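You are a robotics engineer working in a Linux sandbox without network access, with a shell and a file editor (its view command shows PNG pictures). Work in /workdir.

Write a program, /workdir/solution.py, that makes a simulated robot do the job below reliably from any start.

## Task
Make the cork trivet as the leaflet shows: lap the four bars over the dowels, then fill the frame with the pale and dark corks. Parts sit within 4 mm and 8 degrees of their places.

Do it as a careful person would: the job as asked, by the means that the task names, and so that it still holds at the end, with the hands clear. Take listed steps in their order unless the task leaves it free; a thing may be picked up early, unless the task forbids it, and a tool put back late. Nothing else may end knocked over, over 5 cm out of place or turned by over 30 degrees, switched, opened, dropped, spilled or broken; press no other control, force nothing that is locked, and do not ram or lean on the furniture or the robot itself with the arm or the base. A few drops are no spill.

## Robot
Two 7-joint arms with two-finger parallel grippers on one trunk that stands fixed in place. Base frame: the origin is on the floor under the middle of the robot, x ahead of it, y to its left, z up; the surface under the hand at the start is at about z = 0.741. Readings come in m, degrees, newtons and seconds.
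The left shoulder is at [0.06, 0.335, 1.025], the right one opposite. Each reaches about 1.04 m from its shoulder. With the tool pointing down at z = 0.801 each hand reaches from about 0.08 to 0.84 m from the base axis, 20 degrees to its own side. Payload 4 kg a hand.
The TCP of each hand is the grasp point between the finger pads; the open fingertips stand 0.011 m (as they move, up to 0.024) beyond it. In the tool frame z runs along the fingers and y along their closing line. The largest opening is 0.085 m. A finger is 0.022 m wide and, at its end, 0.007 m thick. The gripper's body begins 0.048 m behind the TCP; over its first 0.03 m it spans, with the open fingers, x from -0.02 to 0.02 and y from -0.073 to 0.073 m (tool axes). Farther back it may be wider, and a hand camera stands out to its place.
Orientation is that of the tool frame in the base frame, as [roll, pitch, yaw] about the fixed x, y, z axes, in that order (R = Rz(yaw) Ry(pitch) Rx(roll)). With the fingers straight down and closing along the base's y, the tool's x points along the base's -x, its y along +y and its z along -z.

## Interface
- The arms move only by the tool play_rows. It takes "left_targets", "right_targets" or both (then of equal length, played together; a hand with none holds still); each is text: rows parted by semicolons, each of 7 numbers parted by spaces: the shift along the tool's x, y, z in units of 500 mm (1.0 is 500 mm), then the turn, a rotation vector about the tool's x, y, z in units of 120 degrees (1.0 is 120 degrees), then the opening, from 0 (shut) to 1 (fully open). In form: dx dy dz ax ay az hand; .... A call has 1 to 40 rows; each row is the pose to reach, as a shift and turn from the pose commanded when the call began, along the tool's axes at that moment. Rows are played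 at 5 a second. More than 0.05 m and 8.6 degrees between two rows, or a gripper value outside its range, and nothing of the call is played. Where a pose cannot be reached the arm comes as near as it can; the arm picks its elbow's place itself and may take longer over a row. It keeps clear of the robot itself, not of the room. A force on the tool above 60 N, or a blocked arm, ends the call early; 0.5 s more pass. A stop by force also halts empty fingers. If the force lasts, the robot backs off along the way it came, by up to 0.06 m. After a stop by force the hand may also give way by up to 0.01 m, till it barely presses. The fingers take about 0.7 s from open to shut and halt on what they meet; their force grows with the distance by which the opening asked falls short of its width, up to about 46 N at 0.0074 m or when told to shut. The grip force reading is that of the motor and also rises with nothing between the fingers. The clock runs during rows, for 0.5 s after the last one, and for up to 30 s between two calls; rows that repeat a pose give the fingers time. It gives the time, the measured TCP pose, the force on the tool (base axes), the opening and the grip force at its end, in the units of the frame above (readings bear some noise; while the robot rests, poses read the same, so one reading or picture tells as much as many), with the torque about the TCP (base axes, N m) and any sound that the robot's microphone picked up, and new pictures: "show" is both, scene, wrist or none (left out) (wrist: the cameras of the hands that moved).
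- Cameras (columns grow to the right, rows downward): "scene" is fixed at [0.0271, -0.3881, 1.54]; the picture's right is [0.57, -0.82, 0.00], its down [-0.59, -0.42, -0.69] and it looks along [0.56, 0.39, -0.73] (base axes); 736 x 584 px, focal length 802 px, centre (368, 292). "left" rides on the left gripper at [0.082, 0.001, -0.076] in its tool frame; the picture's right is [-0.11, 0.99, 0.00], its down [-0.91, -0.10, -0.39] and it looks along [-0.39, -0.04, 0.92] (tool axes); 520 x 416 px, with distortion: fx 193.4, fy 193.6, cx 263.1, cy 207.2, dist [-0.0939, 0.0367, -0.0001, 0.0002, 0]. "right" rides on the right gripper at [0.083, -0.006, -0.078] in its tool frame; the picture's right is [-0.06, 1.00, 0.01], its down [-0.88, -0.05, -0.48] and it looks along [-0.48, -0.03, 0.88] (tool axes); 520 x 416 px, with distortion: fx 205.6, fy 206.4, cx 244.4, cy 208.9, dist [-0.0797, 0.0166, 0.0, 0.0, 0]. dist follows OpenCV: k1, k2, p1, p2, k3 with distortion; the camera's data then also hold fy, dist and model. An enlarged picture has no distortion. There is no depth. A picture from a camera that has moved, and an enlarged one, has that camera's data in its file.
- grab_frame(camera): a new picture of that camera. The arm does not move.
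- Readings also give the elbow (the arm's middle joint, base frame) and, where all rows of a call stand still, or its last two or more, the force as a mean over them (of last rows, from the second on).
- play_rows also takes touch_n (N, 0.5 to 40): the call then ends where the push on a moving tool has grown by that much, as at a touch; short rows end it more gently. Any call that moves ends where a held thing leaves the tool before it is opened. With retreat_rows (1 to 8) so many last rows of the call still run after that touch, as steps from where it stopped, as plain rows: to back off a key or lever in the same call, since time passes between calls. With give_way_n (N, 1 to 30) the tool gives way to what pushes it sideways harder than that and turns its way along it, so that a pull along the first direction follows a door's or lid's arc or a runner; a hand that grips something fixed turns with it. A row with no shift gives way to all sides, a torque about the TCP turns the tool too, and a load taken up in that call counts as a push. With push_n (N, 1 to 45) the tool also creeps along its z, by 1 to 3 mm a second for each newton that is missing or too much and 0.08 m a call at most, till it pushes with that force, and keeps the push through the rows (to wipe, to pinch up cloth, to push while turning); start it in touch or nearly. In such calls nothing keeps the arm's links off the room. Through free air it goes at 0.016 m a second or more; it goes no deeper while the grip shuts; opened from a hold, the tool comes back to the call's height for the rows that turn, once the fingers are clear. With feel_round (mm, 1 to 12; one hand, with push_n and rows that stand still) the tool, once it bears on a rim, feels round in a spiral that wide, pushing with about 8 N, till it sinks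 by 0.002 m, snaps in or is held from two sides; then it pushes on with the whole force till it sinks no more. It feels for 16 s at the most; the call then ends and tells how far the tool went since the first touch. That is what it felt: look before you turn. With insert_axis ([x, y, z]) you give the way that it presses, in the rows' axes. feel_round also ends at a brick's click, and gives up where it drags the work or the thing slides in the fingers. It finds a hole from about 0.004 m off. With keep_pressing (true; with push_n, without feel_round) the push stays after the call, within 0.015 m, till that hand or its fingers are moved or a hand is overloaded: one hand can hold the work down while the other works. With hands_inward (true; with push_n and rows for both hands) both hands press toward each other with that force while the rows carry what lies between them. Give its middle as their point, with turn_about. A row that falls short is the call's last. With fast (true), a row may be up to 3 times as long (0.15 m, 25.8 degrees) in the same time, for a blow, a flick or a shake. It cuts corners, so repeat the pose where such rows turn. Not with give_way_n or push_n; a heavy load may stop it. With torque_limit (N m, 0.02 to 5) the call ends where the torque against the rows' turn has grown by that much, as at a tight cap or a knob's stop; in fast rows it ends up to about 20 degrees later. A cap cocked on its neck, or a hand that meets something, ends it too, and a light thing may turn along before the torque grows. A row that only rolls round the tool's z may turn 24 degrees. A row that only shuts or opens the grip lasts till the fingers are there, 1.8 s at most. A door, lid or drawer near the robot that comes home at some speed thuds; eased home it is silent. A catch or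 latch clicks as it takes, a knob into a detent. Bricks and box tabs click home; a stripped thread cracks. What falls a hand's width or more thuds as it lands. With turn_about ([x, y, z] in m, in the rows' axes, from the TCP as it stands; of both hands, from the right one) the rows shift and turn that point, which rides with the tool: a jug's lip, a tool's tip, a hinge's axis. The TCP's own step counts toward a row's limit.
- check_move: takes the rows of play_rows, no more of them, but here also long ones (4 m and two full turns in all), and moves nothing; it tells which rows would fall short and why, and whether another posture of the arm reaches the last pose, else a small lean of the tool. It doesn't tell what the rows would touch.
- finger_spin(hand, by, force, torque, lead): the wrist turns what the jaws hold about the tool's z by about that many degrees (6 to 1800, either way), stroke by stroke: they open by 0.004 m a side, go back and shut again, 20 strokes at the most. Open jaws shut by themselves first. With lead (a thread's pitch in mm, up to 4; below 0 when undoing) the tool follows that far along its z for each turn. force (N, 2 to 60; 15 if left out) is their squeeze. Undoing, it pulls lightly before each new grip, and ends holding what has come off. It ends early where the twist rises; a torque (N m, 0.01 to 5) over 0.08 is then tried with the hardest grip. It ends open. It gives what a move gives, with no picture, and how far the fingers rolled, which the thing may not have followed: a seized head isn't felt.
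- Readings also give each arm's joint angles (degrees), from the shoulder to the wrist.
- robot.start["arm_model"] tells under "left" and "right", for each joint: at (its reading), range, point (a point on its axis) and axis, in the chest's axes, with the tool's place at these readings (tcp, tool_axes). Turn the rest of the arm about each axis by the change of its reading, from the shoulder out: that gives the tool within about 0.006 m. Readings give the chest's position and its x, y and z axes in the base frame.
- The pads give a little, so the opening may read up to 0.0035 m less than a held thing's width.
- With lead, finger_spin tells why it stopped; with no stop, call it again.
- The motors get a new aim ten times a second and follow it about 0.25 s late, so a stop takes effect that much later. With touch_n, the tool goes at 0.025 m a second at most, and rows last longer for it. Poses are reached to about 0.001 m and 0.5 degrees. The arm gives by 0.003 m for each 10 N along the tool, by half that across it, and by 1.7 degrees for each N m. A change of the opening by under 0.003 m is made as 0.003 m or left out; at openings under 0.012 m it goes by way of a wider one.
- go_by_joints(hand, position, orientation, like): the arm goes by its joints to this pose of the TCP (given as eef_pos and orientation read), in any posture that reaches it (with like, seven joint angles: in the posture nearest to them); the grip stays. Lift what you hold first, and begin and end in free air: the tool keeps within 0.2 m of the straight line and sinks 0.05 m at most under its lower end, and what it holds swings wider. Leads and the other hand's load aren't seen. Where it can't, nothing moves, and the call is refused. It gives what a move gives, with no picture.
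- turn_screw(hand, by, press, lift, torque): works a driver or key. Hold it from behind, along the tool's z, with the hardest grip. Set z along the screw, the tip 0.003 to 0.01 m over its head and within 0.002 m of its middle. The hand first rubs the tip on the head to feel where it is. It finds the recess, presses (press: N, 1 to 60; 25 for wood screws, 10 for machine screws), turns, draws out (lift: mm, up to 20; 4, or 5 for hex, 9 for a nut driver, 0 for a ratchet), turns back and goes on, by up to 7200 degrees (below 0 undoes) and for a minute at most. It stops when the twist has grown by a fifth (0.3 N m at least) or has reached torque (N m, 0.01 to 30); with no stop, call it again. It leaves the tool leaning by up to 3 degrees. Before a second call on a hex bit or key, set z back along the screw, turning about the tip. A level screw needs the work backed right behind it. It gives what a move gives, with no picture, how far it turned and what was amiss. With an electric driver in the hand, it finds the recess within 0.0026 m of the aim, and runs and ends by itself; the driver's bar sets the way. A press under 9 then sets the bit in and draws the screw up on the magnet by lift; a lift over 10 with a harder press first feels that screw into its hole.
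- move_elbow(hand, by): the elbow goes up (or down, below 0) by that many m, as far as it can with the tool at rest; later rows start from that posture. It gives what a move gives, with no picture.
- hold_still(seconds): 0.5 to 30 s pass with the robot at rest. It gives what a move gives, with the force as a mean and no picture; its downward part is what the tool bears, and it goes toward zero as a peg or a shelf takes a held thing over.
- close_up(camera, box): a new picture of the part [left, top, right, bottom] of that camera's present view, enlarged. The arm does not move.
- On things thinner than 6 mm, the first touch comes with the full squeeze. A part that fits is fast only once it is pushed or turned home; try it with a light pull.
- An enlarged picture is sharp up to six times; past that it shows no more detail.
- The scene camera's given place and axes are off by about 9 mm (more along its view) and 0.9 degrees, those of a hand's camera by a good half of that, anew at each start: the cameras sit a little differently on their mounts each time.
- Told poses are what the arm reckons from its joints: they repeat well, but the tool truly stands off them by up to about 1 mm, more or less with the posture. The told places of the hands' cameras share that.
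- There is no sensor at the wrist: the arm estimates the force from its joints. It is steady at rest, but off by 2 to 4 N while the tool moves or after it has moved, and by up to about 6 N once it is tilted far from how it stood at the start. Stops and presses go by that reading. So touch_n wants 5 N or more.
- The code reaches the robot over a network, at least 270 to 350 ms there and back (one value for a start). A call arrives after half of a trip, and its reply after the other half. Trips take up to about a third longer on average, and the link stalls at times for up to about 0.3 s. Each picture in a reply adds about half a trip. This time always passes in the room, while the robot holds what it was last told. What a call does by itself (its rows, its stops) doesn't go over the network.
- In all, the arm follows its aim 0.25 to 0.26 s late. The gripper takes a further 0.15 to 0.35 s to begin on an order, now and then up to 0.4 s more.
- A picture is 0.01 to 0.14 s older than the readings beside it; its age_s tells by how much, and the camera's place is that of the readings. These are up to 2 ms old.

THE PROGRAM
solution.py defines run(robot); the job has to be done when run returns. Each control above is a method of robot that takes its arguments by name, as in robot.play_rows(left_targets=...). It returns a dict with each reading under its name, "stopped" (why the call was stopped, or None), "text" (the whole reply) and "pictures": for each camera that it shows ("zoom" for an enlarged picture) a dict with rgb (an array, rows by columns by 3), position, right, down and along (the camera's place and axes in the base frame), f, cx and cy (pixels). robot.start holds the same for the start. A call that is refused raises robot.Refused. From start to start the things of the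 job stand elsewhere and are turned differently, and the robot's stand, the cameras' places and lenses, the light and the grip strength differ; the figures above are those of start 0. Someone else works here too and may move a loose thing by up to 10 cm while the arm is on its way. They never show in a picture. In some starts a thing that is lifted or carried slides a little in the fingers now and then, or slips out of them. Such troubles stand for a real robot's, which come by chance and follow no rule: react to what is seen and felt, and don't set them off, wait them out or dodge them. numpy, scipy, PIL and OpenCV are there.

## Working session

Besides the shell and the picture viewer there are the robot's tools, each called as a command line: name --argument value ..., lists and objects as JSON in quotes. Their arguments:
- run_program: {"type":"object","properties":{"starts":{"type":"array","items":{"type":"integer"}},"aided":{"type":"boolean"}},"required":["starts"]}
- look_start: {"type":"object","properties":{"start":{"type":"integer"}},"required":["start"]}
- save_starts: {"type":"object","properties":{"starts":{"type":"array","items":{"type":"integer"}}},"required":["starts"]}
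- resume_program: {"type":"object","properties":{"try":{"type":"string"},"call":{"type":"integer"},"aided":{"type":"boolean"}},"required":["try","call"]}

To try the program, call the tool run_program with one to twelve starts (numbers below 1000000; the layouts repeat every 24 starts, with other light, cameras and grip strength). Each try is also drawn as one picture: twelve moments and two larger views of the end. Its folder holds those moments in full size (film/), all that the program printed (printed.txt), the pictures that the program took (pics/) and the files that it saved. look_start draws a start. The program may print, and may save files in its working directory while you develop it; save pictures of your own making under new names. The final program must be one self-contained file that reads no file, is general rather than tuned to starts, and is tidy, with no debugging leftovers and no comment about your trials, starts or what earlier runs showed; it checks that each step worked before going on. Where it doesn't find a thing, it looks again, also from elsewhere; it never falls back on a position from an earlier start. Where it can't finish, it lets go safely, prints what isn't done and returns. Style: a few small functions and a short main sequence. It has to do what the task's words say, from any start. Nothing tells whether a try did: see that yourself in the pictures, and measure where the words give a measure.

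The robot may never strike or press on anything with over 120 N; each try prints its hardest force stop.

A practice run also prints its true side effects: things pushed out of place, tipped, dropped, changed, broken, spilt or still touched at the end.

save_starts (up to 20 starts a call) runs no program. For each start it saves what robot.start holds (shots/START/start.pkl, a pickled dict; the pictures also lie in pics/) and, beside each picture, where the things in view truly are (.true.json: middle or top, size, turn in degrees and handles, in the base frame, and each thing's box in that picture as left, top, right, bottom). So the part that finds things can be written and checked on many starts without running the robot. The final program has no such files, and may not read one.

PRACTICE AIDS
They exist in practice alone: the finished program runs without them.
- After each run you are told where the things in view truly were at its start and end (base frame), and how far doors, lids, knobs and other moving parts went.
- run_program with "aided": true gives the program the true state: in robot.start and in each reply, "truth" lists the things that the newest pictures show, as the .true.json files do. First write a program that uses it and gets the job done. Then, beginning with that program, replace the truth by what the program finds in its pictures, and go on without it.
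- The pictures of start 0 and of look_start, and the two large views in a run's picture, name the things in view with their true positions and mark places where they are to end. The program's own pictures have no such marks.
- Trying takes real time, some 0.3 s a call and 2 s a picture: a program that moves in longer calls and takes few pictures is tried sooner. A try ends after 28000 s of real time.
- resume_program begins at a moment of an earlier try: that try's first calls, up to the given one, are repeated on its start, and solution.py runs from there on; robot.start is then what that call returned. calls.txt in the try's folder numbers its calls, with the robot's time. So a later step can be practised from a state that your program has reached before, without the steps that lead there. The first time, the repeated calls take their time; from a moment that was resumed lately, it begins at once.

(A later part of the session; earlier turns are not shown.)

run_program --starts '[96,97,99,101,103,106]' --aided true

```text
start 96: the program ran to its end; ended at 1176 s after 508 calls; force stops 0; side effects: none; picture: runs/020_start96/film.png
truly, at the start (base frame, m): trivet base middle [0.615, -0.059, 0.759], turned -101.0 degrees; teal frame bar middle [0.571, 0.13, 0.756], turned -116.0 degrees; teal frame bar middle [0.734, 0.118, 0.756], turned 76.0 degrees; red frame bar middle [0.626, 0.133, 0.756], turned 67.0 degrees; red frame bar middle [0.688, 0.123, 0.756], turned -114.0 degrees; pale cork middle [0.505, -0.172, 0.759], turned -101.0 degrees; pale cork middle [0.488, -0.259, 0.759], turned 79.0 degrees; dark cork middle [0.675, -0.204, 0.759], turned 79.0 degrees; dark cork middle [0.602, -0.281, 0.759], turned 79.0 degrees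; pale cork middle [0.618, -0.193, 0.759], turned -101.0 degrees; pale cork middle [0.658, -0.292, 0.759], turned 79.0 degrees; dark cork middle [0.562, -0.183, 0.759], turned -101.0 degrees; dark cork middle [0.545, -0.27, 0.759], turned 79.0 degrees; project board middle [0.615, -0.059, 0.745], turned -101.0 degrees; green poster colour jar middle [0.714, 0.266, 0.763], turned -76.0 degrees
truly, at the end (base frame, m): trivet base middle [0.614, -0.061, 0.759], turned -100.0 degrees; teal frame bar middle [0.552, -0.05, 0.762], turned -100.0 degrees; teal frame bar middle [0.676, -0.072, 0.762], turned 80.0 degrees; red frame bar middle [0.625, 0.001, 0.762], turned -10.0 degrees; red frame bar middle [0.603, -0.123, 0.762], turned 170.0 degrees; pale cork middle [0.605, -0.031, 0.765], turned -100.0 degrees; pale cork middle [0.623, -0.09, 0.765], turned 80.0 degrees; dark cork middle [0.584, -0.07, 0.765], turned -9.0 degrees; dark cork middle [0.644, -0.053, 0.765], turned -10.0 degrees; pale cork middle [0.578, -0.027, 0.765], turned -100.0 degrees; pale cork middle [0.652, -0.095, 0.765], turned 80.0 degrees; dark cork middle [0.579, -0.096, 0.765], turned 170.0 degrees; dark cork middle [0.648, -0.025, 0.765], turned -10.0 degrees; paint caddy middle [0.607, 0.394, 0.753], turned -91.0 degrees; towel middle [0.616, -0.484, 0.766], its own corners [[0.508, -0.473, 0.746], [0.591, -0.532, 0.746], [0.748, -0.457, 0.76], [0.646, -0.524, 0.799]], 18% lying open; steel tray middle [0.592, -0.507, 0.751], turned -98.0 degrees
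40 the teal part is not where I saw it
90 the left arm forced slip
281 the right arm forced slip
306 the right arm forced slip
329 the right arm forced slip
380 the right arm forced slip
438 the pale part is not held as it should be
508 The trivet is complete.

start 97: the program ran to its end; ended at 929 s after 417 calls; force stops 0; side effects: none; picture: runs/020_start97/film.png
truly, at the start (base frame, m): trivet base middle [0.635, 0.057, 0.752], turned -91.0 degrees; teal frame bar middle [0.535, 0.232, 0.749], turned 99.0 degrees; teal frame bar middle [0.737, 0.203, 0.749], turned 81.0 degrees; red frame bar middle [0.579, 0.224, 0.749], turned 110.0 degrees; red frame bar middle [0.671, 0.239, 0.749], turned 108.0 degrees; pale cork middle [0.536, -0.058, 0.752], turned -91.0 degrees; pale cork middle [0.597, -0.14, 0.752], turned -91.0 degrees; dark cork middle [0.726, -0.063, 0.752], turned -91.0 degrees; dark cork middle [0.662, -0.156, 0.752], turned 86.0 degrees; pale cork middle [0.663, -0.062, 0.752], turned -91.0 degrees; pale cork middle [0.724, -0.144, 0.752], turned -91.0 degrees; dark cork middle [0.599, -0.06, 0.752], turned -91.0 degrees; dark cork middle [0.537, -0.126, 0.752], turned 81.0 degrees; green poster colour jar middle [0.694, 0.358, 0.758], turned -59.0 degrees; paint caddy middle [0.511, 0.465, 0.748], turned -137.0 degrees; project board middle [0.635, 0.057, 0.74], turned -91.0 degrees
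truly, at the end (base frame, m): trivet base middle [0.636, 0.057, 0.752], turned -92.0 degrees; teal frame bar middle [0.693, 0.055, 0.755], turned 88.0 degrees; teal frame bar middle [0.578, 0.059, 0.755], turned 88.0 degrees; red frame bar middle [0.638, 0.114, 0.755], turned -2.0 degrees; red frame bar middle [0.634, -0.001, 0.755], turned -2.0 degrees; pale cork middle [0.625, 0.082, 0.758], turned -91.0 degrees; pale cork middle [0.674, 0.03, 0.758], turned -92.0 degrees; dark cork middle [0.61, 0.046, 0.758], turned 178.0 degrees; dark cork middle [0.663, 0.094, 0.757], turned -2.0 degrees; pale cork middle [0.598, 0.084, 0.757], turned -91.0 degrees; pale cork middle [0.647, 0.03, 0.758], turned -92.0 degrees; dark cork middle [0.61, 0.02, 0.758], turned 178.0 degrees; dark cork middle [0.662, 0.068, 0.757], turned -2.0 degrees; paint caddy middle [0.511, 0.465, 0.748], turned -137.0 degrees; black poster colour jar middle [0.642, 0.45, 0.758], turned -106.0 degrees; steel tray middle [0.651, -0.41, 0.745], turned -90.0 degrees
48 the left arm forced slip
92 the left arm forced slip
167 the red part is not held as it should be
219 the right arm forced slip
242 the right arm forced slip
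285 the right arm forced slip
334 the dark part is not held as it should be
359 the right arm forced slip
410 the right arm forced slip
417 The trivet is complete.

start 99: the program ran to its end; ended at 3163 s after 820 calls; force stops 0; side effects: none; picture: runs/020_start99/film.png
truly, at the start (base frame, m): trivet base middle [0.707, 0.029, 0.767], turned -108.0 degrees; teal frame bar middle [0.688, 0.227, 0.764], turned -97.0 degrees; teal frame bar middle [0.791, 0.191, 0.764], turned -108.0 degrees; red frame bar middle [0.748, 0.211, 0.764], turned 72.0 degrees; red frame bar middle [0.841, 0.179, 0.764], turned 70.0 degrees; pale cork middle [0.584, -0.066, 0.767], turned -108.0 degrees; pale cork middle [0.669, -0.186, 0.767], turned 72.0 degrees; dark cork middle [0.725, -0.204, 0.767], turned -108.0 degrees; dark cork middle [0.613, -0.167, 0.767], turned 72.0 degrees; pale cork middle [0.696, -0.103, 0.767], turned -108.0 degrees; pale cork middle [0.753, -0.121, 0.767], turned -108.0 degrees; dark cork middle [0.64, -0.084, 0.767], turned -108.0 degrees; dark cork middle [0.532, -0.161, 0.767], turned 89.0 degrees
truly, at the end (base frame, m): trivet base middle [0.677, 0.024, 0.767], turned -108.0 degrees; teal frame bar middle [0.736, 0.006, 0.77], turned -108.0 degrees; teal frame bar middle [0.619, 0.043, 0.77], turned -108.0 degrees; red frame bar middle [0.696, 0.083, 0.77], turned -18.0 degrees; red frame bar middle [0.659, -0.034, 0.77], turned -18.0 degrees; pale cork middle [0.622, -0.058, 0.767], turned -109.0 degrees; pale cork middle [0.709, -0.013, 0.773], turned 72.0 degrees; dark cork middle [0.726, -0.204, 0.767], turned -108.0 degrees; dark cork middle [0.613, -0.167, 0.767], turned 72.0 degrees; pale cork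 middle [0.683, -0.006, 0.773], turned -108.0 degrees; pale cork middle [0.647, 0.062, 0.773], turned -108.0 degrees; dark cork middle [0.64, -0.082, 0.767], turned -108.0 degrees; dark cork middle [0.532, -0.161, 0.767], turned 89.0 degrees; towel middle [0.644, -0.382, 0.773], its own corners [[0.53, -0.361, 0.754], [0.614, -0.421, 0.754], [0.766, -0.36, 0.761], [0.677, -0.432, 0.781]], 18% lying open; steel tray middle [0.618, -0.402, 0.759], turned -103.0 degrees; paint caddy middle [0.7, 0.513, 0.762], turned -105.0 degrees
49 the right arm forced slip
93 the left arm forced slip
114 the left arm stopped in row 5 (left hand): the held thing left the tool; the commanded pose is now the measured one
165 the left arm forced slip
214 the left arm forced slip
265 the right arm forced slip
379 the pale part is not where I saw it
422 I see no pale part that I can take
465 I see no pale part that I can take
509 I see no pale part that I can take
547 the pale part is not where I saw it
590 I see no pale part that I can take
627 the pale part is not where I saw it
670 I see no pale part that I can take
713 I see no pale part that I can take
750 the pale part is not where I saw it
786 the pale part is not where I saw it
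812 the fingers met something on their way down
820 Not done: these parts are not in place: pale, dark, dark, dark, dark.

start 101: the program ran to its end; ended at 1169 s after 517 calls; force stops 0; side effects: none; picture: runs/020_start101/film.png
truly, at the start (base frame, m): trivet base middle [0.635, -0.058, 0.75], turned -103.0 degrees; teal frame bar middle [0.569, 0.139, 0.747], turned 55.0 degrees; teal frame bar middle [0.705, 0.106, 0.747], turned -103.0 degrees; red frame bar middle [0.642, 0.12, 0.747], turned -103.0 degrees; red frame bar middle [0.765, 0.109, 0.747], turned 69.0 degrees; pale cork middle [0.511, -0.159, 0.75], turned -103.0 degrees; pale cork middle [0.556, -0.256, 0.75], turned -103.0 degrees; dark cork middle [0.701, -0.201, 0.75], turned -103.0 degrees; dark cork middle [0.619, -0.27, 0.75], turned -103.0 degrees; pale cork middle [0.638, -0.187, 0.75], turned -103.0 degrees; pale cork middle [0.686, -0.276, 0.75], turned 80.0 degrees; dark cork middle [0.575, -0.173, 0.75], turned -103.0 degrees; dark cork middle [0.493, -0.242, 0.75], turned -103.0 degrees; towel middle [0.622, -0.475, 0.759], its own corners [[0.504, -0.459, 0.738], [0.597, -0.508, 0.738], [0.742, -0.426, 0.742], [0.638, -0.434, 0.784]], 18% lying open; steel tray middle [0.589, -0.49, 0.743], turned -98.0 degrees
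truly, at the end (base frame, m): trivet base middle [0.634, -0.059, 0.75], turned -102.0 degrees; teal frame bar middle [0.69, -0.072, 0.753], turned 78.0 degrees; teal frame bar middle [0.579, -0.048, 0.753], turned -102.0 degrees; red frame bar middle [0.646, -0.004, 0.753], turned 168.0 degrees; red frame bar middle [0.622, -0.115, 0.753], turned -12.0 degrees; pale cork middle [0.602, -0.027, 0.756], turned -102.0 degrees; pale cork middle [0.628, -0.032, 0.756], turned -103.0 degrees; dark cork middle [0.602, -0.091, 0.756], turned 168.0 degrees; dark cork middle [0.661, -0.053, 0.756], turned 168.0 degrees; pale cork middle [0.64, -0.086, 0.756], turned -102.0 degrees; pale cork middle [0.665, -0.093, 0.756], turned 77.0 degrees; dark cork middle [0.606, -0.066, 0.756], turned 168.0 degrees; dark cork middle [0.668, -0.027, 0.756], turned -12.0 degrees; paint caddy middle [0.585, 0.42, 0.747], turned -55.0 degrees; towel middle [0.622, -0.475, 0.759], its own corners [[0.504, -0.459, 0.738], [0.597, -0.508, 0.738], [0.742, -0.426, 0.742], [0.638, -0.434, 0.784]], 18% lying open; steel tray middle [0.589, -0.49, 0.743], turned -98.0 degrees
49 the right arm forced slip
94 the left arm forced slip
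166 the left arm forced slip
217 the right arm forced slip
268 the right arm forced slip
291 the right arm forced slip
360 the right arm forced slip
374 the dark part is not held as it should be
432 the dark part won't go into its place
510 the right arm forced slip
517 The trivet is complete.

start 103: the program ran to its end; ended at 927 s after 432 calls; force stops 0; side effects: none; picture: runs/020_start103/film.png
truly, at the start (base frame, m): trivet base middle [0.676, 0.021, 0.751], turned -103.0 degrees; teal frame bar middle [0.616, 0.215, 0.748], turned 66.0 degrees; teal frame bar middle [0.74, 0.185, 0.748], turned 79.0 degrees; red frame bar middle [0.688, 0.202, 0.748], turned -120.0 degrees; red frame bar middle [0.804, 0.136, 0.748], turned -124.0 degrees; pale cork middle [0.562, -0.076, 0.751], turned -103.0 degrees; pale cork middle [0.603, -0.168, 0.751], turned -103.0 degrees; dark cork middle [0.736, -0.115, 0.751], turned -103.0 degrees; dark cork middle [0.66, -0.181, 0.751], turned -103.0 degrees; pale cork middle [0.678, -0.102, 0.751], turned -103.0 degrees; pale cork middle [0.717, -0.201, 0.751], turned 74.0 degrees; dark cork middle [0.62, -0.089, 0.751], turned -103.0 degrees; dark cork middle [0.545, -0.155, 0.751], turned -103.0 degrees; towel middle [0.644, -0.411, 0.758], its own corners [[0.527, -0.384, 0.739], [0.609, -0.446, 0.739], [0.776, -0.395, 0.745], [0.682, -0.456, 0.763]], 19% lying open; steel tray middle [0.614, -0.427, 0.744], turned -103.0 degrees; project board middle [0.676, 0.021, 0.739], turned -103.0 degrees
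truly, at the end (base frame, m): trivet base middle [0.691, 0.009, 0.751], turned -91.0 degrees; teal frame bar middle [0.747, 0.009, 0.754], turned 89.0 degrees; teal frame bar middle [0.636, 0.009, 0.754], turned 89.0 degrees; red frame bar middle [0.692, 0.065, 0.754], turned 179.0 degrees; red frame bar middle [0.691, -0.047, 0.754], turned 179.0 degrees; pale cork middle [0.704, -0.016, 0.756], turned -91.0 degrees; pale cork middle [0.679, 0.033, 0.756], turned -91.0 degrees; dark cork middle [0.667, -0.002, 0.756], turned 179.0 degrees; dark cork middle [0.718, 0.046, 0.756], turned 180.0 degrees; pale cork middle [0.728, -0.015, 0.756], turned -90.0 degrees; pale cork middle [0.656, 0.034, 0.756], turned 89.0 degrees; dark cork middle [0.717, 0.02, 0.756], turned 179.0 degrees; dark cork middle [0.667, -0.028, 0.757], turned 179.0 degrees; towel middle [0.644, -0.411, 0.758], its own corners [[0.527, -0.384, 0.739], [0.609, -0.446, 0.739], [0.776, -0.395, 0.745], [0.682, -0.456, 0.763]], 19% lying open; steel tray middle [0.614, -0.427, 0.744], turned -103.0 degrees; paint caddy middle [0.686, 0.441, 0.748], turned -109.0 degrees
65 the teal part is not held as it should be
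143 the left arm forced slip
188 the right arm forced slip
233 the right arm forced slip
256 the right arm forced slip
351 the right arm forced slip
400 the dark part is not held as it should be
425 the right arm forced slip
432 The trivet is complete.

start 106: the program ran to its end; ended at 1229 s after 527 calls; force stops 0; side effects: none; picture: runs/020_start106/film.png
truly, at the start (base frame, m): trivet base middle [0.611, -0.007, 0.752], turned -82.0 degrees; teal frame bar middle [0.502, 0.147, 0.749], turned -82.0 degrees; teal frame bar middle [0.616, 0.163, 0.749], turned -82.0 degrees; red frame bar middle [0.559, 0.155, 0.749], turned -82.0 degrees; red frame bar middle [0.673, 0.171, 0.749], turned -82.0 degrees; pale cork middle [0.542, -0.137, 0.752], turned -82.0 degrees; pale cork middle [0.668, -0.202, 0.752], turned -82.0 degrees; dark cork middle [0.611, -0.222, 0.752], turned -87.0 degrees; dark cork middle [0.599, -0.129, 0.752], turned -82.0 degrees; pale cork middle [0.725, -0.194, 0.752], turned -82.0 degrees; pale cork middle [0.553, -0.218, 0.752], turned 98.0 degrees; dark cork middle [0.713, -0.113, 0.752], turned -82.0 degrees; dark cork middle [0.656, -0.121, 0.752], turned -83.0 degrees; project board middle [0.611, -0.007, 0.739], turned -82.0 degrees; green poster colour jar middle [0.647, 0.329, 0.758], turned -81.0 degrees
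truly, at the end (base frame, m): trivet base middle [0.612, -0.007, 0.752], turned -82.0 degrees; teal frame bar middle [0.672, 0.002, 0.755], turned -82.0 degrees; teal frame bar middle [0.552, -0.016, 0.755], turned -81.0 degrees; red frame bar middle [0.603, 0.053, 0.755], turned -172.0 degrees; red frame bar middle [0.621, -0.067, 0.755], turned -171.0 degrees; pale cork middle [0.656, -0.027, 0.758], turned -82.0 degrees; pale cork middle [0.569, 0.013, 0.758], turned -81.0 degrees; dark cork middle [0.636, 0.01, 0.758], turned -172.0 degrees; dark cork middle [0.632, 0.036, 0.758], turned -172.0 degrees; pale cork middle [0.595, 0.018, 0.758], turned -82.0 degrees; pale cork middle [0.629, -0.03, 0.758], turned 98.0 degrees; dark cork middle [0.586, -0.024, 0.758], turned 9.0 degrees; dark cork middle [0.591, -0.051, 0.758], turned -171.0 degrees; paint caddy middle [0.539, 0.42, 0.747], turned -94.0 degrees; purple poster colour jar middle [0.64, 0.389, 0.758], turned -95.0 degrees; green poster colour jar middle [0.647, 0.329, 0.758], turned -81.0 degrees
46 the left arm forced slip
57 the teal part is not where I saw it
145 the teal part is not where I saw it
218 the left arm forced slip
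323 the pale part is not held as it should be
404 the dark part is not held as it should be
426 the right arm forced slip
477 the right arm forced slip
500 the right arm forced slip
527 The trivet is complete.
```

```bash
cd /workdir && python ev.py 020 | grep -v "PRINT\|DROP"
```

```text
020_start101 517 calls in place 12/12 max 1.9 mm 1 deg cal [('127.7', '0.90'), ('127.4', '0.85')] reviews 20 cpu ['227']
020_start103 432 calls in place 12/12 max 2.3 mm 1 deg cal [('125.4', '0.84'), ('125.5', '0.85')] reviews 16 cpu ['148']
020_start106 527 calls in place 12/12 max 1.7 mm 1 deg cal [('136.5', '0.85'), ('136.4', '0.87')] reviews 22 cpu ['238']
020_start96 508 calls in place 12/12 max 2.1 mm 1 deg cal [('141.7', '0.91'), ('142.0', '0.84')] reviews 18 cpu ['253']
020_start97 417 calls in place 12/12 max 2.1 mm 1 deg cal [('129.2', '0.88'), ('129.1', '0.87')] reviews 16 cpu ['159']
020_start99 820 calls in place 7/12 max 2.6 mm 0 deg cal [('137.9', '0.87'), ('137.9', '0.86')] reviews 25 cpu ['1766']
```

```bash
cd /workdir && ls && cat build.sh && wc -l src/*.py && cat src/a_shapes.py src/b_vision.py
```

```text
bench.py
build.sh
dev.py
dg.sh
ed.py
ev.py
exp_drop.py
exp_tip.py
geo.py
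lib.py
mk_drop.sh
mont.py
moved.py
old
pics
proto.py
runs
shots
show.py
solution.py
src
start0
stats.py
t_c2.py
t_c3.py
t_cal.py
t_col.py
t_col2.py
t_det.py
t_dim.py
t_exp.py
t_feat.py
t_feat2.py
t_feat3.py
t_hop.py
t_loc.py
t_meta.py
t_one.py
t_opt.py
t_plan.py
t_rev.py
t_settle.py
t_sits.py
t_sits2.py
t_slots.py
t_survey.py
t_sv.py
tmp
#!/bin/sh
cd /workdir; cat src/[a-y]_*.py > solution.py
[ "$1" = final ] || cat dev.py >> solution.py
python -c "import solution" 
  209 src/a_shapes.py
  237 src/b_vision.py
  141 src/c_hand.py
   94 src/d_plan.py
  207 src/e_kit.py
  205 src/f_job.py
 1093 total
"""Makes the cork trivet: two teal bars, two red bars, four pale corks and four dark corks.

The base and every part are measured by fitting models of them to the hand cameras' pictures.
"""
import functools
import itertools
import operator
import random
from collections import namedtuple

import cv2
import numpy as np
from scipy.spatial.transform import Rotation

MM = 0.001
DEG = np.pi / 180
UP = np.array([0.0, 0.0, 1.0])

# The kit's measures at its middle size. Its true size is measured at each start.
SIDE, PLATE = 133.0 * MM, 5.0 * MM
BAR, LAP = 16.0 * MM, 16.4 * MM
RIB, RIB_TOP, RIB_END = 2.8 * MM, 9.2 * MM, 50.3 * MM
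DOWEL, DOWEL_TOP = 5.8 * MM, 16.5 * MM
CORK, CORK_LENGTH = 22.2 * MM, 46.3 * MM
BARS, CORKS = ("teal", "red"), ("pale", "dark")

Part = namedtuple("Part", "kind pose support", defaults=[0])
first = operator.itemgetter(0)


class Trouble(Exception):
    """A step did not work."""


def attempted(step, *arguments):
    """The step's result, or None if it didn't work."""
    try:
        return step(*arguments)
    except Trouble as trouble:
        print(trouble)


# ---------------------------------------------------------------- poses and shapes

def frame(shift=(0, 0, 0), turn=(0, 0, 0)):
    """A 4 x 4 pose from a shift and a rotation vector."""
    pose = np.eye(4)
    pose[:3, :3] = cv2.Rodrigues(np.array(turn, float))[0]
    pose[:3, 3] = shift
    return pose


def spin(axis, angle):
    return frame(turn=np.eye(3)["xyz".index(axis)] * angle)


def raised(pose, height):
    return frame(UP * height) @ pose


def apply(pose, points):
    return np.asarray(points) @ pose[:3, :3].T + pose[:3, 3]


def inverse(pose):
    return np.linalg.inv(pose)


def place_of(pose):
    return pose[:3, 3]


def turn_of(pose):
    return Rotation.from_matrix(pose[:3, :3]).as_rotvec()


def yaw_of(pose):
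    return np.arctan2(pose[1, 0], pose[0, 0])


def length(vectors):
    return np.linalg.norm(vectors, axis=-1)


def apart(first, second):
    return length(place_of(first) - place_of(second))


def grid(*values):
    return np.stack(np.meshgrid(*values, indexing="ij"), -1)


class Shape:
    """A union of convex solids. Each is the overlap of seven slabs (axis, middle, half thickness).
    Creases are points on sharp edges (place, direction along, direction across)."""

    def __init__(self, slabs=(), creases=(), rods=()):
        self.slabs = np.reshape(slabs, (-1, 7, 5))
        self.creases = np.reshape(creases, (-1, 3, 3))
        self.rods = list(rods)

    def __add__(self, other):
        return Shape([*self.slabs, *other.slabs], np.r_[self.creases, other.creases], self.rods + other.rods)

    def at(self, pose):
        slabs, creases = self.slabs.copy(), self.creases @ pose[:3, :3].T
        slabs[..., :3] = slabs[..., :3] @ pose[:3, :3].T
        slabs[..., 3] += slabs[..., :3] @ place_of(pose)
        creases[:, 0] += place_of(pose)
        return Shape(slabs, creases, [(pose @ own, *sizes) for own, *sizes in self.rods])

    def _across(self, points):
        return np.tensordot(points, self.slabs[..., :3], (-1, -1)) - self.slabs[..., 3]

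    def depth(self, points, eye, margin):
        """How far along its way to the eye each point leaves the shape (0: it never meets it)."""
        start = self._across(points)
        way = self._across(eye) - start + 1e-12
        half = np.sign(way) * (self.slabs[..., 4] + margin)
        enter, leave = ((-half - start) / way).max(-1), ((half - start) / way).min(-1)
        return (leave * ((enter < leave) & (enter < 1))).max(-1, initial=0)

    def holds(self, points, margin=0):
        return (np.abs(self._across(points)) <= self.slabs[..., 4] + margin).all(-1).any(-1)

    def welded(self):
        """The shape without the creases at which its solids join."""
        points, step = self.creases[:, 0], self.creases[:, 2] * MM / 2
        return Shape(self.slabs, self.creases[~self.holds(points + step) & ~self.holds(points - step)], self.rods)

    def edges(self, eye):
        """The edge points that an eye sees, and their directions."""
        found = [self.creases[:, :2]]
        for pose, radius, half in self.rods:
            _, y, z = apply(inverse(pose), eye)
            steps = np.linspace(-0.85, 0.85, int(half / (1.7 * MM))) * half
            for side in (-1, 1):
                angle = np.arctan2(z, y) + side * np.arccos(min(1, radius / np.hypot(y, z)))
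                points = apply(pose, grid(steps, radius * np.cos(angle), radius * np.sin(angle)).reshape(-1, 3))
                found.append(np.stack([points, np.tile(pose[:3, 0], (len(points), 1))], 1))
        points, directions = np.concatenate(found).transpose(1, 0, 2)
        seen = self.depth(points, eye, -0.03 * MM) == 0
        return points[seen], directions[seen]


def box(low, high):
    middle, half, creases = np.add(low, high) / 2, np.abs(np.subtract(high, low)) / 2, []
    for axis in range(3):
        along, u, v = np.roll(np.eye(3), -axis, 0)
        count = int(np.clip(half[axis] / (1.6 * MM), 1, 18))
        for a, b, step in itertools.product((u, -u), (v, -v), (np.arange(count) + 0.5) * 2 / count - 1):
            creases.append((middle + (step * along + a + b) * half, along, a - b))
    return Shape(np.c_[np.eye(3), middle, half][[0, 1, 2, 2, 2, 2, 2]], creases)


def rod(thickness, full_length, rim_points):
    """A cylinder along x with slightly rounded rims."""
    radius, half, rounding = thickness / 2, full_length / 2, 0.35 * MM
    sides = [(0, np.cos(a), np.sin(a), 0, 0.97 * radius - rounding) for a in np.arange(6) * 30 * DEG]
    creases = []
    for end, angle in itertools.product((-1, 1), np.linspace(0, 2 * np.pi, rim_points, endpoint=False)):
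        along, out, onward = spin("x", angle)[:3, :3].T
        creases.append((end * (half - rounding) * along + (radius - rounding) * out, onward, along - end * out))
    return Shape([(1, 0, 0, 0, half - 1.4 * rounding)] + sides, creases, [(np.eye(4), radius, half)])


def union(shapes):
    return sum(shapes, Shape())


def kit_shapes(size):
    """The base (origin on its plate) and the parts (along x, origin in their middle)."""
    def block(low, high):
        return box(np.multiply(low, size), np.multiply(high, size))

    s, w, t, hole = SIDE / 2, BAR / 2, RIB / 2, (SIDE - BAR) / 2
    dowel = rod(DOWEL * size, DOWEL_TOP * size, 0).at(spin("y", 90 * DEG))
    quarter = (block((t, (s - BAR - t) / 2, 0), (RIB_END, (s - BAR + 3 * t) / 2, RIB_TOP))
               + dowel.at(frame(np.multiply((hole, hole, DOWEL_TOP / 2), size))))
    base = (block((-s, -s, -PLATE), (s, s, 0)) + union(quarter.at(spin("z", k * 90 * DEG)) for k in range(4))
            + block((-RIB_END, -t, 0), (RIB_END, t, RIB_TOP)) + block((-t, -RIB_END, 0), (t, RIB_END, RIB_TOP)))
    teal = (block((LAP - s, -w, -w), (s - LAP, w, w))
            + block((-s, -w, -w), (LAP - s, w, 0)) + block((s - LAP, -w, -w), (s, w, 0))).welded()
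    cork = rod(CORK * size, CORK_LENGTH * size, 28)
    return {"base": base.welded(), "teal": teal, "red": teal.at(spin("x", np.pi)), "pale": cork, "dark": cork}


def kit_slots(size):
    """The parts' places on the base, in the leaflet's order. A bar's y points inward."""
    room, slots = (SIDE / 2 - BAR - RIB / 2), []
    for kind, turns in (("teal", (90, -90)), ("red", (180, 0))):
        slots += [(kind, turn, (0, (BAR - SIDE) / 2, BAR / 2)) for turn in turns]
    for kind, turns in (("pale", (-90, 90)), ("dark", (0, 180))):
        slots += [(kind, turn, ((room + RIB) / 2, y, CORK / 2))
                  for turn in turns for y in (room * 3 / 4 + RIB * 3 / 4, room / 4 + RIB / 4)]
    return [Part(kind, spin("z", turn * DEG) @ frame(np.multiply(place, size))) for kind, turn, place in slots]


def finger_reach(opening):
    """How far the fingertips stand beyond the TCP; they swing on 57.5 mm links."""
    return np.sqrt(0.0575 ** 2 - (opening / 2 - 0.0055) ** 2) - 0.033


def gripper_shape(opening):
    tip, y = finger_reach(opening), opening / 2
    finger = (box((-0.011, y, tip - 0.04), (0.011, y + 0.0075, tip))
              + box((-0.011, y, tip - 0.04), (0.011, y + 0.016, tip - 0.017))
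              + box((-0.018, y, -0.05), (0.018, y + 0.03, tip - 0.036)))
    return finger + finger.at(spin("z", np.pi)) + box((-0.02, -y - 0.032, -0.14), (0.02, y + 0.032, -0.048))


# ---------------------------------------------------------------- measuring in pictures

class View:
    """An enlarged (so undistorted) picture with its camera's pose and the gripper that it shows."""

    def __init__(self, picture, mount_error, gripper):
        self.told = camera_pose(picture)
        self.pose = self.told @ mount_error
        self.f = picture["f"]
        self.centre = np.array([picture["cx"], picture["cy"]]) - 0.5
        self.image = cv2.GaussianBlur(picture["rgb"].astype(np.float32), (0, 0), 0.7)
        self.gripper = gripper

    @property
    def eye(self):
        return place_of(self.pose)

    def project(self, points, pose=None):
        pose = self.pose if pose is None else pose
        local = (points - place_of(pose)) @ pose[:3, :3]
        return local[..., :2] / np.maximum(local[..., 2:], 0.01) * self.f + self.centre

    def frames(self, points):
        pixels = self.project(points)
        return ((pixels > 4) & (pixels < np.array(self.image.shape[1::-1]) - 5)).all(-1)

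    def shows(self, points, others=Shape()):
        return self.frames(points) & ((self.gripper + others).depth(points, self.eye, 0.4 * MM) == 0)

    def colours(self, points):
        return sample(self.image, self.project(points))

    def from_above(self, middle, span, step):
        """The level plane through middle as a map, with the place of each of its pixels."""
        places, blur = level_map(middle, span, step), step * self.f / length(self.eye - middle) / 2.5
        return sample(cv2.GaussianBlur(self.image, (0, 0), blur), self.project(places)), places


def camera_pose(picture):
    pose = frame(picture["position"])
    axes = np.array([picture["right"], picture["down"], picture["along"]]).T
    pose[:3, :3] = Rotation.from_matrix(axes).as_matrix()
    return pose


def level_map(middle, span, step):
    steps = [np.arange(-int(s / step), int(s / step) + 1) * step for s in np.broadcast_to(span, 2)]
    return grid(*steps, 0.0)[:, :, 0] + middle


def sample(image, pixels):
    return cv2.remap(image, pixels.astype(np.float32), None, cv2.INTER_LINEAR, borderMode=cv2.BORDER_REPLICATE)


class Edges:
    """A shape's visible edge points, each paired with an edge in the picture within about reach."""

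    def __init__(self, view, shape, pose, reach, others=Shape()):
        points, directions = shape.edges(apply(inverse(pose), view.eye))
        seen = view.shows(apply(pose, points), others)
        used = seen if seen.any() else [0]
        self.view, self.points = view, points[used]
        self.pixel = length(view.eye - place_of(pose)) / view.f
        pixels = view.project(apply(pose, self.points))
        along = view.project(apply(pose, self.points + MM * directions[used])) - pixels
        along /= length(along)[:, None] + 1e-9
        self.normals = along[:, ::-1] * (1, -1)
        self.width = max(1.2, reach / self.pixel)
        steps = np.arange(-int(5 * self.width) - 3, int(5 * self.width) + 4) / 2
        line = pixels[:, None] + steps[:, None] * self.normals[:, None]
        profile = np.mean([sample(view.image, line + k * along[:, None]) for k in (-2, -1, 0, 1, 2)], 0)
        slope, steps = length(profile[:, 2:] - profile[:, :-2]), steps[2:-2]
        before, here, after = slope[:, :-2], slope[:, 1:-1], slope[:, 2:]
        strength = here ** 2 / (here ** 2 + 6.0 ** 2) * ((here >= before) & (here > after) & seen.any())
        best = np.argmax(strength * here ** 0.3 * np.exp(-0.5 * (steps / self.width) ** 2), 1)
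        before, here, after, self.strength = (a[np.arange(len(best)), best] for a in (before, here, after, strength))
        offset = steps[best] + np.clip((after - before) / (4 * (2 * here - before - after) + 1e-6), -0.25, 0.25)
        self.found = pixels + offset[:, None] * self.normals

    def misses(self, pose, camera=None):
        return ((self.view.project(apply(pose, self.points), camera) - self.found) * self.normals).sum(1)

    def hits(self, pose, camera=None):
        return self.strength * np.exp(-0.5 * (self.misses(pose, camera) / max(0.9, 0.45 * MM / self.pixel)) ** 2)


def share(hits):
    return hits.sum() / max(len(hits), 25)


def solve(misses, weights, x, doubt, tolerance):
    """Robust least squares for x, which is expected within doubt of zero."""
    for _ in range(4):
        miss = misses(x)
        slopes = np.array([misses(x + 1e-5 * e) - miss for e in np.eye(len(x))]).T * (doubt / 1e-5)
        weighted = slopes.T * (weights / (1 + (miss / tolerance) ** 2) ** 2 / (1 + tolerance) ** 2)
        x = x - doubt * np.linalg.solve(weighted @ slopes + np.eye(len(x)), weighted @ miss + x / doubt)
    return x


def fit(views, shape, guess, doubt, others=Shape()):
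    """Moves the shape onto the pictures' edges. doubt: how far (mm, degrees) it may be off along
    and about its own axes. Gives the share of its edges that were found, and its pose."""
    def pose(x):
        return guess @ frame(x[:3], x[3:])

    x, doubt = np.zeros(6), np.maximum(doubt, 1e-3) * np.repeat([MM, DEG], 3)
    for reach in (2.5, 1.5, 1, 0.6, 0.6):
        edges = [Edges(view, shape, pose(x), reach * MM, others) for view in views]
        x = solve(lambda x: np.concatenate([e.misses(pose(x)) for e in edges]),
                  np.concatenate([e.strength for e in edges]), x, doubt, edges[0].width)
    return np.mean([share(e.hits(pose(x))) for e in edges]), pose(x)


def best_fit(views, shape, guesses, doubt, others=Shape()):
    """The best fit from several guesses; the first guess is the likeliest and wins a near tie."""
    fits = [fit(views, shape, guess, doubt, others) for guess in guesses]
    return max(fits, key=lambda result: result[0] + 0.03 * (result is fits[0]))


def agreement(views, shape, pose, others):
    """How alike (-1 to 1) the views show the shape's surface; they agree only where a surface truly is."""
    eye, shape = np.mean([view.eye for view in views], 0), shape.at(pose)
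    behind = 2 * level_map(place_of(pose), 0.026, MM) - eye
    behind = behind[shape.depth(behind, eye, -2.5 * MM) > 0]
    surface = behind + shape.depth(behind, eye, MM / 2)[:, None] * (eye - behind)
    for view in views:
        surface = surface[view.shows(surface, others)]
    if len(surface) < 80:
        return 0
    shades = [np.log(view.colours(surface[None])[0].sum(-1) + 10) for view in views]
    return np.nan_to_num(np.corrcoef(shades)[np.triu_indices(len(views), 1)]).mean()


def edge_field(top):
    """A map's edges by direction (of the doubled angle), each about as strong as any other."""
    gx, gy = (cv2.Sobel(top, -1, a, 1 - a) / 8 for a in (0, 1))
    power = (gx ** 2 + gy ** 2).sum(-1) + 5.0 ** 2
    field = np.dstack([(gx ** 2 - gy ** 2).sum(-1) / power, 2 * (gx * gy).sum(-1) / power])
    return cv2.GaussianBlur(field, (0, 0), 0.8)


def peaks(scores, places, count, distance):
    """The best (score, layer, place) of a stack of score maps, no two within that distance."""
    top, layers, found = np.max(scores, 0), np.argmax(scores, 0), []
    for _ in range(count):
        at = np.unravel_index(top.argmax(), top.shape)
        found.append((top[at], layers[at], places[at]))
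        top[length(places - places[at]) < distance] = -9
    return found


def template(view, shape, pose, step, half):
    """The edge field that the shape would make in a map of the level plane through its middle."""
    points, directions = shape.edges(apply(inverse(pose), view.eye))
    eye = view.eye - place_of(pose)
    rays = [apply(pose, p) - view.eye for p in (points, points + MM * directions)]
    flat, ahead = ((eye - ray * eye[2] / ray[:, 2:])[:, :2] for ray in rays)
    angle, field = 2 * np.arctan2(*(ahead - flat).T[::-1]), np.zeros((2 * half + 1, 2 * half + 1, 2), np.float32)
    cells = np.round(flat / step).astype(int).clip(-half, half) + half
    np.add.at(field, tuple(cells.T), -np.c_[np.cos(angle), np.sin(angle)] / len(angle))
    return field


def search(views, shape, middles, turns, span, step, count=3):
    """Slides the shape, in each of the turns, over the level planes through the middles; gives the best poses."""
    half, layers, scores = int(1.25 * length(shape.creases[:, 0]).max() / step), [], []
    for middle in middles:
        maps = [view.from_above(middle, np.add(span, half * step), step) for view in views]
        fields = [edge_field(top) * view.frames(places)[..., None] for view, (top, places) in zip(views, maps)]
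        for turn in turns:
            layers.append(frame(middle) @ turn)
            scores.append(sum(cv2.matchTemplate(field, template(view, shape, layers[-1], step, half), cv2.TM_CCORR)
                              for view, field in zip(views, fields)))
    shifts = maps[0][1][half:-half, half:-half] - middle
    return [frame(shift) @ layers[layer] for _, layer, shift in peaks(scores, shifts, count, half * step / 5)]


def turns_about(pose, yaws, pitches=(0,)):
    return [spin("z", yaw_of(pose) + yaw * DEG) @ spin("y", pitch * DEG) for yaw in yaws for pitch in pitches]


def calibrate(views, poses):
    """From views of the bare base and its seeming pose in each: the error of the camera's mount,
    the base's pose, the kit's size, and the share of its edges that were found."""
    shape, guess = kit_shapes(1.0)["base"], poses[0]
    doubt = np.r_[[8 * MM] * 3, [1 * DEG] * 3, [30 * MM] * 3, 5 * DEG, 0.08]

    def unpack(x):
        return frame(x[:3], x[3:6]), guess @ frame(x[6:9], UP * x[9]), np.diag([1 + x[10]] * 3 + [1])

    def misses(x):
        mount, base, scale = unpack(x)
        return np.concatenate([e.misses(base @ scale, e.view.told @ mount) for e in edges])

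    x = np.zeros(11)
    for tolerance in (200, 20, 4, 2, 1.5, 1.5):
        edges = [Edges(view, shape, pose, 0.7 * MM) for view, pose in zip(views, poses)]
        x = solve(misses, np.concatenate([e.strength for e in edges]), x, doubt, tolerance)
        mount, base, scale = unpack(x)
        if tolerance < 10:
            poses = [view.pose @ inverse(view.told @ mount) @ base @ scale for view in views]
    return mount, base, scale[0, 0], np.mean([share(e.hits(base @ scale, e.view.told @ mount)) for e in edges])


# Each kind's colour against the board's, as ranges of log(green), log(red / green), log(green / blue).
TINTS = {"teal": ((-0.8, -1.7, -0.7), (0.4, -0.55, 0.1)),
         "red": ((-1.9, 0.47, -0.9), (-0.3, 1.8, 0.6)),
         "pale": ((0.13, -0.42, -0.22), (0.75, 0.05, 0.3)),
         "dark": ((-1.3, 0.06, -0.2), (-0.14, 0.45, 0.55))}


def likeness(colours, board, kind):
    """How much (0 to 1) each colour is that of this kind."""
    red, green, blue = np.moveaxis(np.log((colours + 8) / (board + 8)), -1, 0)
    tint, (low, high) = np.stack([green, red - green, green - blue], -1), TINTS[kind]
    inside = np.minimum(tint - low, high - tint) / (0.25, 0.1, 0.15) + 0.5
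    return np.clip(inside, 0, 1).min(-1).astype(np.float32)


def patches(likeness_at, outline, middle, span):
    """The poses of the patches of a colour that have about this outline (length, width)."""
    def beyond(points, pose):
        return (np.abs(apply(inverse(pose), points)[..., :2]) - np.divide(outline, 2)).max(-1)

    step, layers, scores = 2 * MM, [], []
    places = level_map(middle, span, step)
    maps = {height: likeness_at(places + UP * height) for height in np.arange(-7, 36, 7) * MM}
    for yaw in np.arange(0, 180, 4) * DEG:
        rim = beyond(level_map(0, outline[0] / 2 + 10 * MM, step), spin("z", yaw))
        core, ring = rim < 0, (rim > 2 * MM) & (rim < 7 * MM)
        for height, like in maps.items():
            scores.append(cv2.filter2D(like, -1, core / core.sum() - ring / ring.sum()))
            layers.append(frame(UP * height, UP * yaw))
    return [frame(place) @ layers[layer] for score, layer, place in peaks(scores, places, 10, 18 * MM) if score > 0.25]
```

```bash
cd /workdir && cat src/c_hand.py src/d_plan.py
```

```text
# ---------------------------------------------------------------- the arms

OPEN = 85 * MM
DOWN = spin("y", np.pi)
TCP_TO_WRIST, SHOULDER_TO_WRIST = 0.3095, 0.722
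ELBOW_UP = (-30, 15, -30, 95, 5, 70, 145)


class Hand:
    def __init__(self, robot, name):
        self.robot, self.name, self.reading = robot, name, robot.start
        self.side = 1 if name == "left" else -1
        self.shoulder = np.array([0.06, self.side * 0.335, 1.025])
        self.lens = robot.start["pictures"][name]
        self.camera = inverse(self.pose) @ camera_pose(self.lens)
        self.mount_error = np.eye(4)
        self.opening = OPEN
        self.rest = frame((0.44, self.side * 0.39, 1.03), UP * self.side * 40 * DEG) @ DOWN

    @property
    def pose(self):
        turn = Rotation.from_euler("xyz", self.reading[self.name + "_orientation"], degrees=True)
        return frame(self.reading[self.name + "_eef_pos"], turn.as_rotvec())

    @property
    def width(self):
        return self.reading[self.name + "_width"]

    @property
    def loaded(self):
        return self.width > self.opening + 2 * MM

    def attitude(self, pose):
        """The tool's lean about x and y, and its twist, counted the way in which the wrist can turn."""
        lean = np.cross(pose[:3, 2], UP)
        lean *= np.arccos(np.clip(-pose[2, 2], -1, 1)) / (length(lean) + 1e-12)
        twist = self.side * yaw_of(frame(turn=-lean) @ pose @ DOWN)
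        return np.array([*lean[:2], (twist + np.pi / 2) % (2 * np.pi) - np.pi / 2])

    def pose_from(self, place, attitude):
        return frame(place, (*attitude[:2], 0)) @ spin("z", self.side * attitude[2]) @ DOWN

    def reaches(self, pose):
        wrist = place_of(pose) - TCP_TO_WRIST * pose[:3, 2]
        return length(wrist - self.shoulder) < SHOULDER_TO_WRIST

    def least_twist(self, place):
        """The twist, in degrees, at which the wrist comes to its end over this place."""
        x, y, _ = place - self.shoulder
        return self.side * np.arctan2(y, x) / DEG

    def vantage(self, target, distance, twist=0, tilt=0, sway=0):
        """A pose in reach from which the camera looks at the target, past the fingers."""
        outward = (target - self.shoulder) * (1, 1, 0)
        outward /= length(outward)
        twist = max(twist, self.least_twist(target) + 10)

        def pose(lean):
            turn = (np.cross(outward, UP) * lean + outward * self.side * sway) * DEG
            return (self.pose_from(target, (*turn[:2], twist * DEG))
                    @ frame((0.03, 0, -distance) - place_of(self.camera)))

        least = next((lean for lean in range(55) if self.reaches(pose(lean))), 55)
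        return pose(min(least + tilt, 55))

    def call(self, control, **arguments):
        try:
            return getattr(self.robot, control)(**arguments)
        except self.robot.Refused as refusal:
            raise Trouble(f"the robot refused: {refusal}") from refusal

    def play(self, poses, **options):
        back, rows = inverse(self.pose), []
        for pose in poses:
            row = [*place_of(back @ pose) / 0.5, *turn_of(back @ pose) / (120 * DEG), self.opening / OPEN]
            rows.append(" ".join(f"{value:.6f}" for value in row))
        self.reading = self.call("play_rows", **{self.name + "_targets": "; ".join(rows)}, **options)
        return self.reading["stopped"]

    def way_to(self, goal, step):
        start, end = (np.r_[place_of(pose), self.attitude(pose)] for pose in (self.pose, goal))
        count = int(max(length((end - start)[:3]) / step, length((end - start)[3:]) / (7 * DEG))) + 1
        return [self.pose_from(at[:3], at[3:]) for at in np.linspace(start, end, count + 1)[1:]]

    def move(self, goal, step=0.04):
        for _ in range(2):
            way = self.way_to(goal, step)
            for rows in (way[row:row + 22] for row in range(0, len(way), 22)):
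                stopped = self.play(rows + rows[-1:] * 2)
                if stopped:
                    raise Trouble(f"the {self.name} arm {stopped}")
            if apart(self.pose, goal) < 6 * MM:
                return
        raise Trouble(f"the {self.name} arm fell short")

    def park(self):
        """Goes out of the way, into a posture from which the arm reaches the whole board."""
        if apart(self.pose, self.rest) > 0.02:
            attempted(self.move, self.rest)
        if np.abs(np.subtract(self.reading[self.name + "_joint angles"], ELBOW_UP)).max() > 80:
            orientation = Rotation.from_matrix(self.rest[:3, :3]).as_euler("xyz", degrees=True)
            self.reading = self.call("go_by_joints", hand=self.name, position=place_of(self.rest).tolist(),
                                     orientation=orientation.tolist(), like=list(ELBOW_UP))

    def lower(self, goal, step=3 * MM):
        """Goes straight down to the goal, gently, till it touches something; gives how far it stayed above."""
        height = self.pose[2, 3] - goal[2, 3]
        way = self.way_to(raised(goal, height), 2 * step)[-12:]
        way += [raised(goal, h) for h in np.linspace(height, 0, min(int(abs(height) / step) + 2, 26))]
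        self.play(way + [goal] * 2, touch_n=7)
        return self.pose[2, 3] - goal[2, 3]

    def grip(self, opening):
        self.opening = np.clip(opening, 0, OPEN)
        self.play([self.pose] * 5)

    def look(self, points):
        """A picture, enlarged to the part that shows these points."""
        lens, size = self.lens, np.array(self.lens["rgb"].shape[1::-1])
        local = apply(inverse(self.pose @ self.camera @ self.mount_error), points)
        rays = np.clip(local[:, :2] / np.maximum(local[:, 2:], 0.01), -1.6, 1.6)
        bend = np.polyval([*lens.get("dist", (0, 0))[1::-1], 1], length(rays) ** 2)
        pixels = rays * bend[:, None] * lens["f"] + (lens["cx"], lens["cy"])
        low, high = np.clip(pixels.min(0) - 8, 0, size - 90), np.clip(pixels.max(0) + 8, 90, size)
        reply = self.call("close_up", camera=self.name, box=[int(value) for value in (*low, *high)])
        return View(reply["pictures"]["zoom"], self.mount_error, gripper_shape(self.width).at(self.pose))

    def look_round(self, area, half, vantages):
        """Pictures of a square area from several vantages, each as (distance, twist, tilt, sway)."""
        self.opening, views = OPEN, []
        for vantage in vantages:
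            self.move(self.vantage(place_of(area), *vantage))
            views.append(self.look(around(area, (half, half, 0.01))))
        return views


def around(pose, half):
    """The corners of a box about a pose."""
    return apply(pose, grid(*[(-h, h) for h in np.broadcast_to(half, 3)]).reshape(-1, 3))


# ---------------------------------------------------------------- choosing a grip

Grip = namedtuple("Grip", "cost hold width slant")
Plan = namedtuple("Plan", "cost hand grip play start end")
# How much wider than the part the fingers open, how far the part may fall, and its greatest slant.
Leeway = namedtuple("Leeway", "play fall slant")
PICK_PLAYS, RELEASE_PLAY = (12 * MM, 6 * MM), 5 * MM


def setting_down(kind, extra_fall=0):
    return Leeway(RELEASE_PLAY, (20 * MM if kind in CORKS else 0.5 * MM) + extra_fall, 9)


def grip_on(kind, size, cost, depth, across=True, pitch=0, shift=0):
    """A grip depth mm deep, across the part or by its ends; hold is the part's pose in the tool's frame."""
    thickness = (BAR if kind in BARS else CORK) * size
    width = thickness if across else CORK_LENGTH * size
    tool = (spin("z", 0 if across else 90 * DEG) @ frame((shift * MM * size, 0, 0), (0, pitch * DEG, 0))
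            @ raised(DOWN, finger_reach(width) + thickness / 2 - depth * MM * size))
    return Grip(cost, inverse(tool), width, np.clip(np.arctan2((depth - 4) * MM, width / 2) / DEG, 0, 21))


def grips(kind, size):
    if kind in BARS:
        return [grip_on(kind, size, cost + abs(shift) / 30, depth, True, pitch, shift)
                for depth, cost in ((12, 0), (9, 0.6), (6, 1.5))
                for pitch in range(-45, 46, 9) for shift in (0, -18, 18, -36, 36)]
    by_ends = [grip_on(kind, size, cost + abs(shift) / 2, depth, False, 0, shift)
               for depth, cost in ((10, 0), (14, 1), (7, 1.2), (4.5, 4)) for shift in (0, -5, 5)]
    return by_ends + [grip_on(kind, size, 6, 14, True, pitch) for pitch in (0, -30, 30)]


@functools.lru_cache(None)
def stances(kind, slant):
    """The turns that make no difference to a part, apart from a slant: a bar's roll or a cork's tilt."""
    axis, rolls = ("x", [0]) if kind in BARS else ("y", range(-176, 180, 8))
    return [spin(axis, angle * DEG) @ spin("z", flip) @ spin("x", roll * DEG)
            for angle in {-slant, slant} for flip in (0, np.pi) for roll in rolls]


def strain(hand, tool):
    """How awkward a pose of the tool is; infinite where the arm can't work in it."""
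    if tool[2, 2] > -np.cos(49 * DEG) or not (hand.reaches(tool) and hand.reaches(raised(tool, 0.05))):
        return np.inf
    *lean, twist = hand.attitude(tool) / DEG
    spare = twist - hand.least_twist(place_of(tool) - TCP_TO_WRIST * tool[:3, 2])
    if spare < -5 or twist > 205:
        return np.inf
    return (length(lean) / 30) ** 2 + max(0, (twist - 120) / 60, (8 - spare) / 8)


def clearance(hand, tool, openings, obstacles):
    """How much higher the tool would have to be for the fingers and the camera to clear the obstacles."""
    camera = around(frame(place_of(hand.camera)), 0.03)
    points = apply(tool, np.concatenate([camera] + [gripper_points(round(opening, 3)) for opening in openings]))
    return obstacles.depth(points, points + UP, 1.3 * MM).max()


@functools.lru_cache(None)
def gripper_points(opening):
    points = gripper_shape(opening).welded().creases[:, 0]
    return np.r_[points[points[:, 2] > finger_reach(opening) - MM], points[::5]]


def approach(hand, part, grip, obstacles, leeway):
    """The best (cost, tool's pose) at which the hand has the part in this grip, at its pose or just above."""
    found, back = (np.inf, None), inverse(grip.hold)
    for slant in np.arange(0, leeway.slant + 1, 3):
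        least = 7 * slant / (leeway.slant + 1)
        tools = [part.pose @ turn @ back for turn in stances(part.kind, slant) if least < found[0]]
        for cost, tool in sorted(((least + strain(hand, tool), tool) for tool in tools), key=first):
            if cost >= found[0]:
                break
            lift = clearance(hand, tool, (grip.width, grip.width + leeway.play), obstacles)
            if lift <= leeway.fall:
                found = min(found, (cost + lift / (4 * MM), raised(tool, lift)), key=first)
    return found


def plan_transfer(hands, choice, part, goal, obstacles):
    """The best hand (rather the first) and grip to bring the part to the goal; of infinite cost if there is none."""
    found = Plan(np.inf, *[None] * 5)
    for hand, grip in itertools.product(hands, sorted(choice, key=first)):
        cost = grip.cost + 2 * hands.index(hand)
        if cost >= found.cost:
            continue
        at_end, end = approach(hand, Part(part.kind, goal), grip, obstacles, setting_down(part.kind))
        for tight, play in enumerate(PICK_PLAYS):
            if cost + at_end + tight < found.cost:
                at_start, start = approach(hand, part, grip, obstacles, Leeway(play, MM / 2, grip.slant))
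                found = min(found, Plan(cost + at_end + tight + at_start, hand, grip, play, start, end), key=first)
    return found
```

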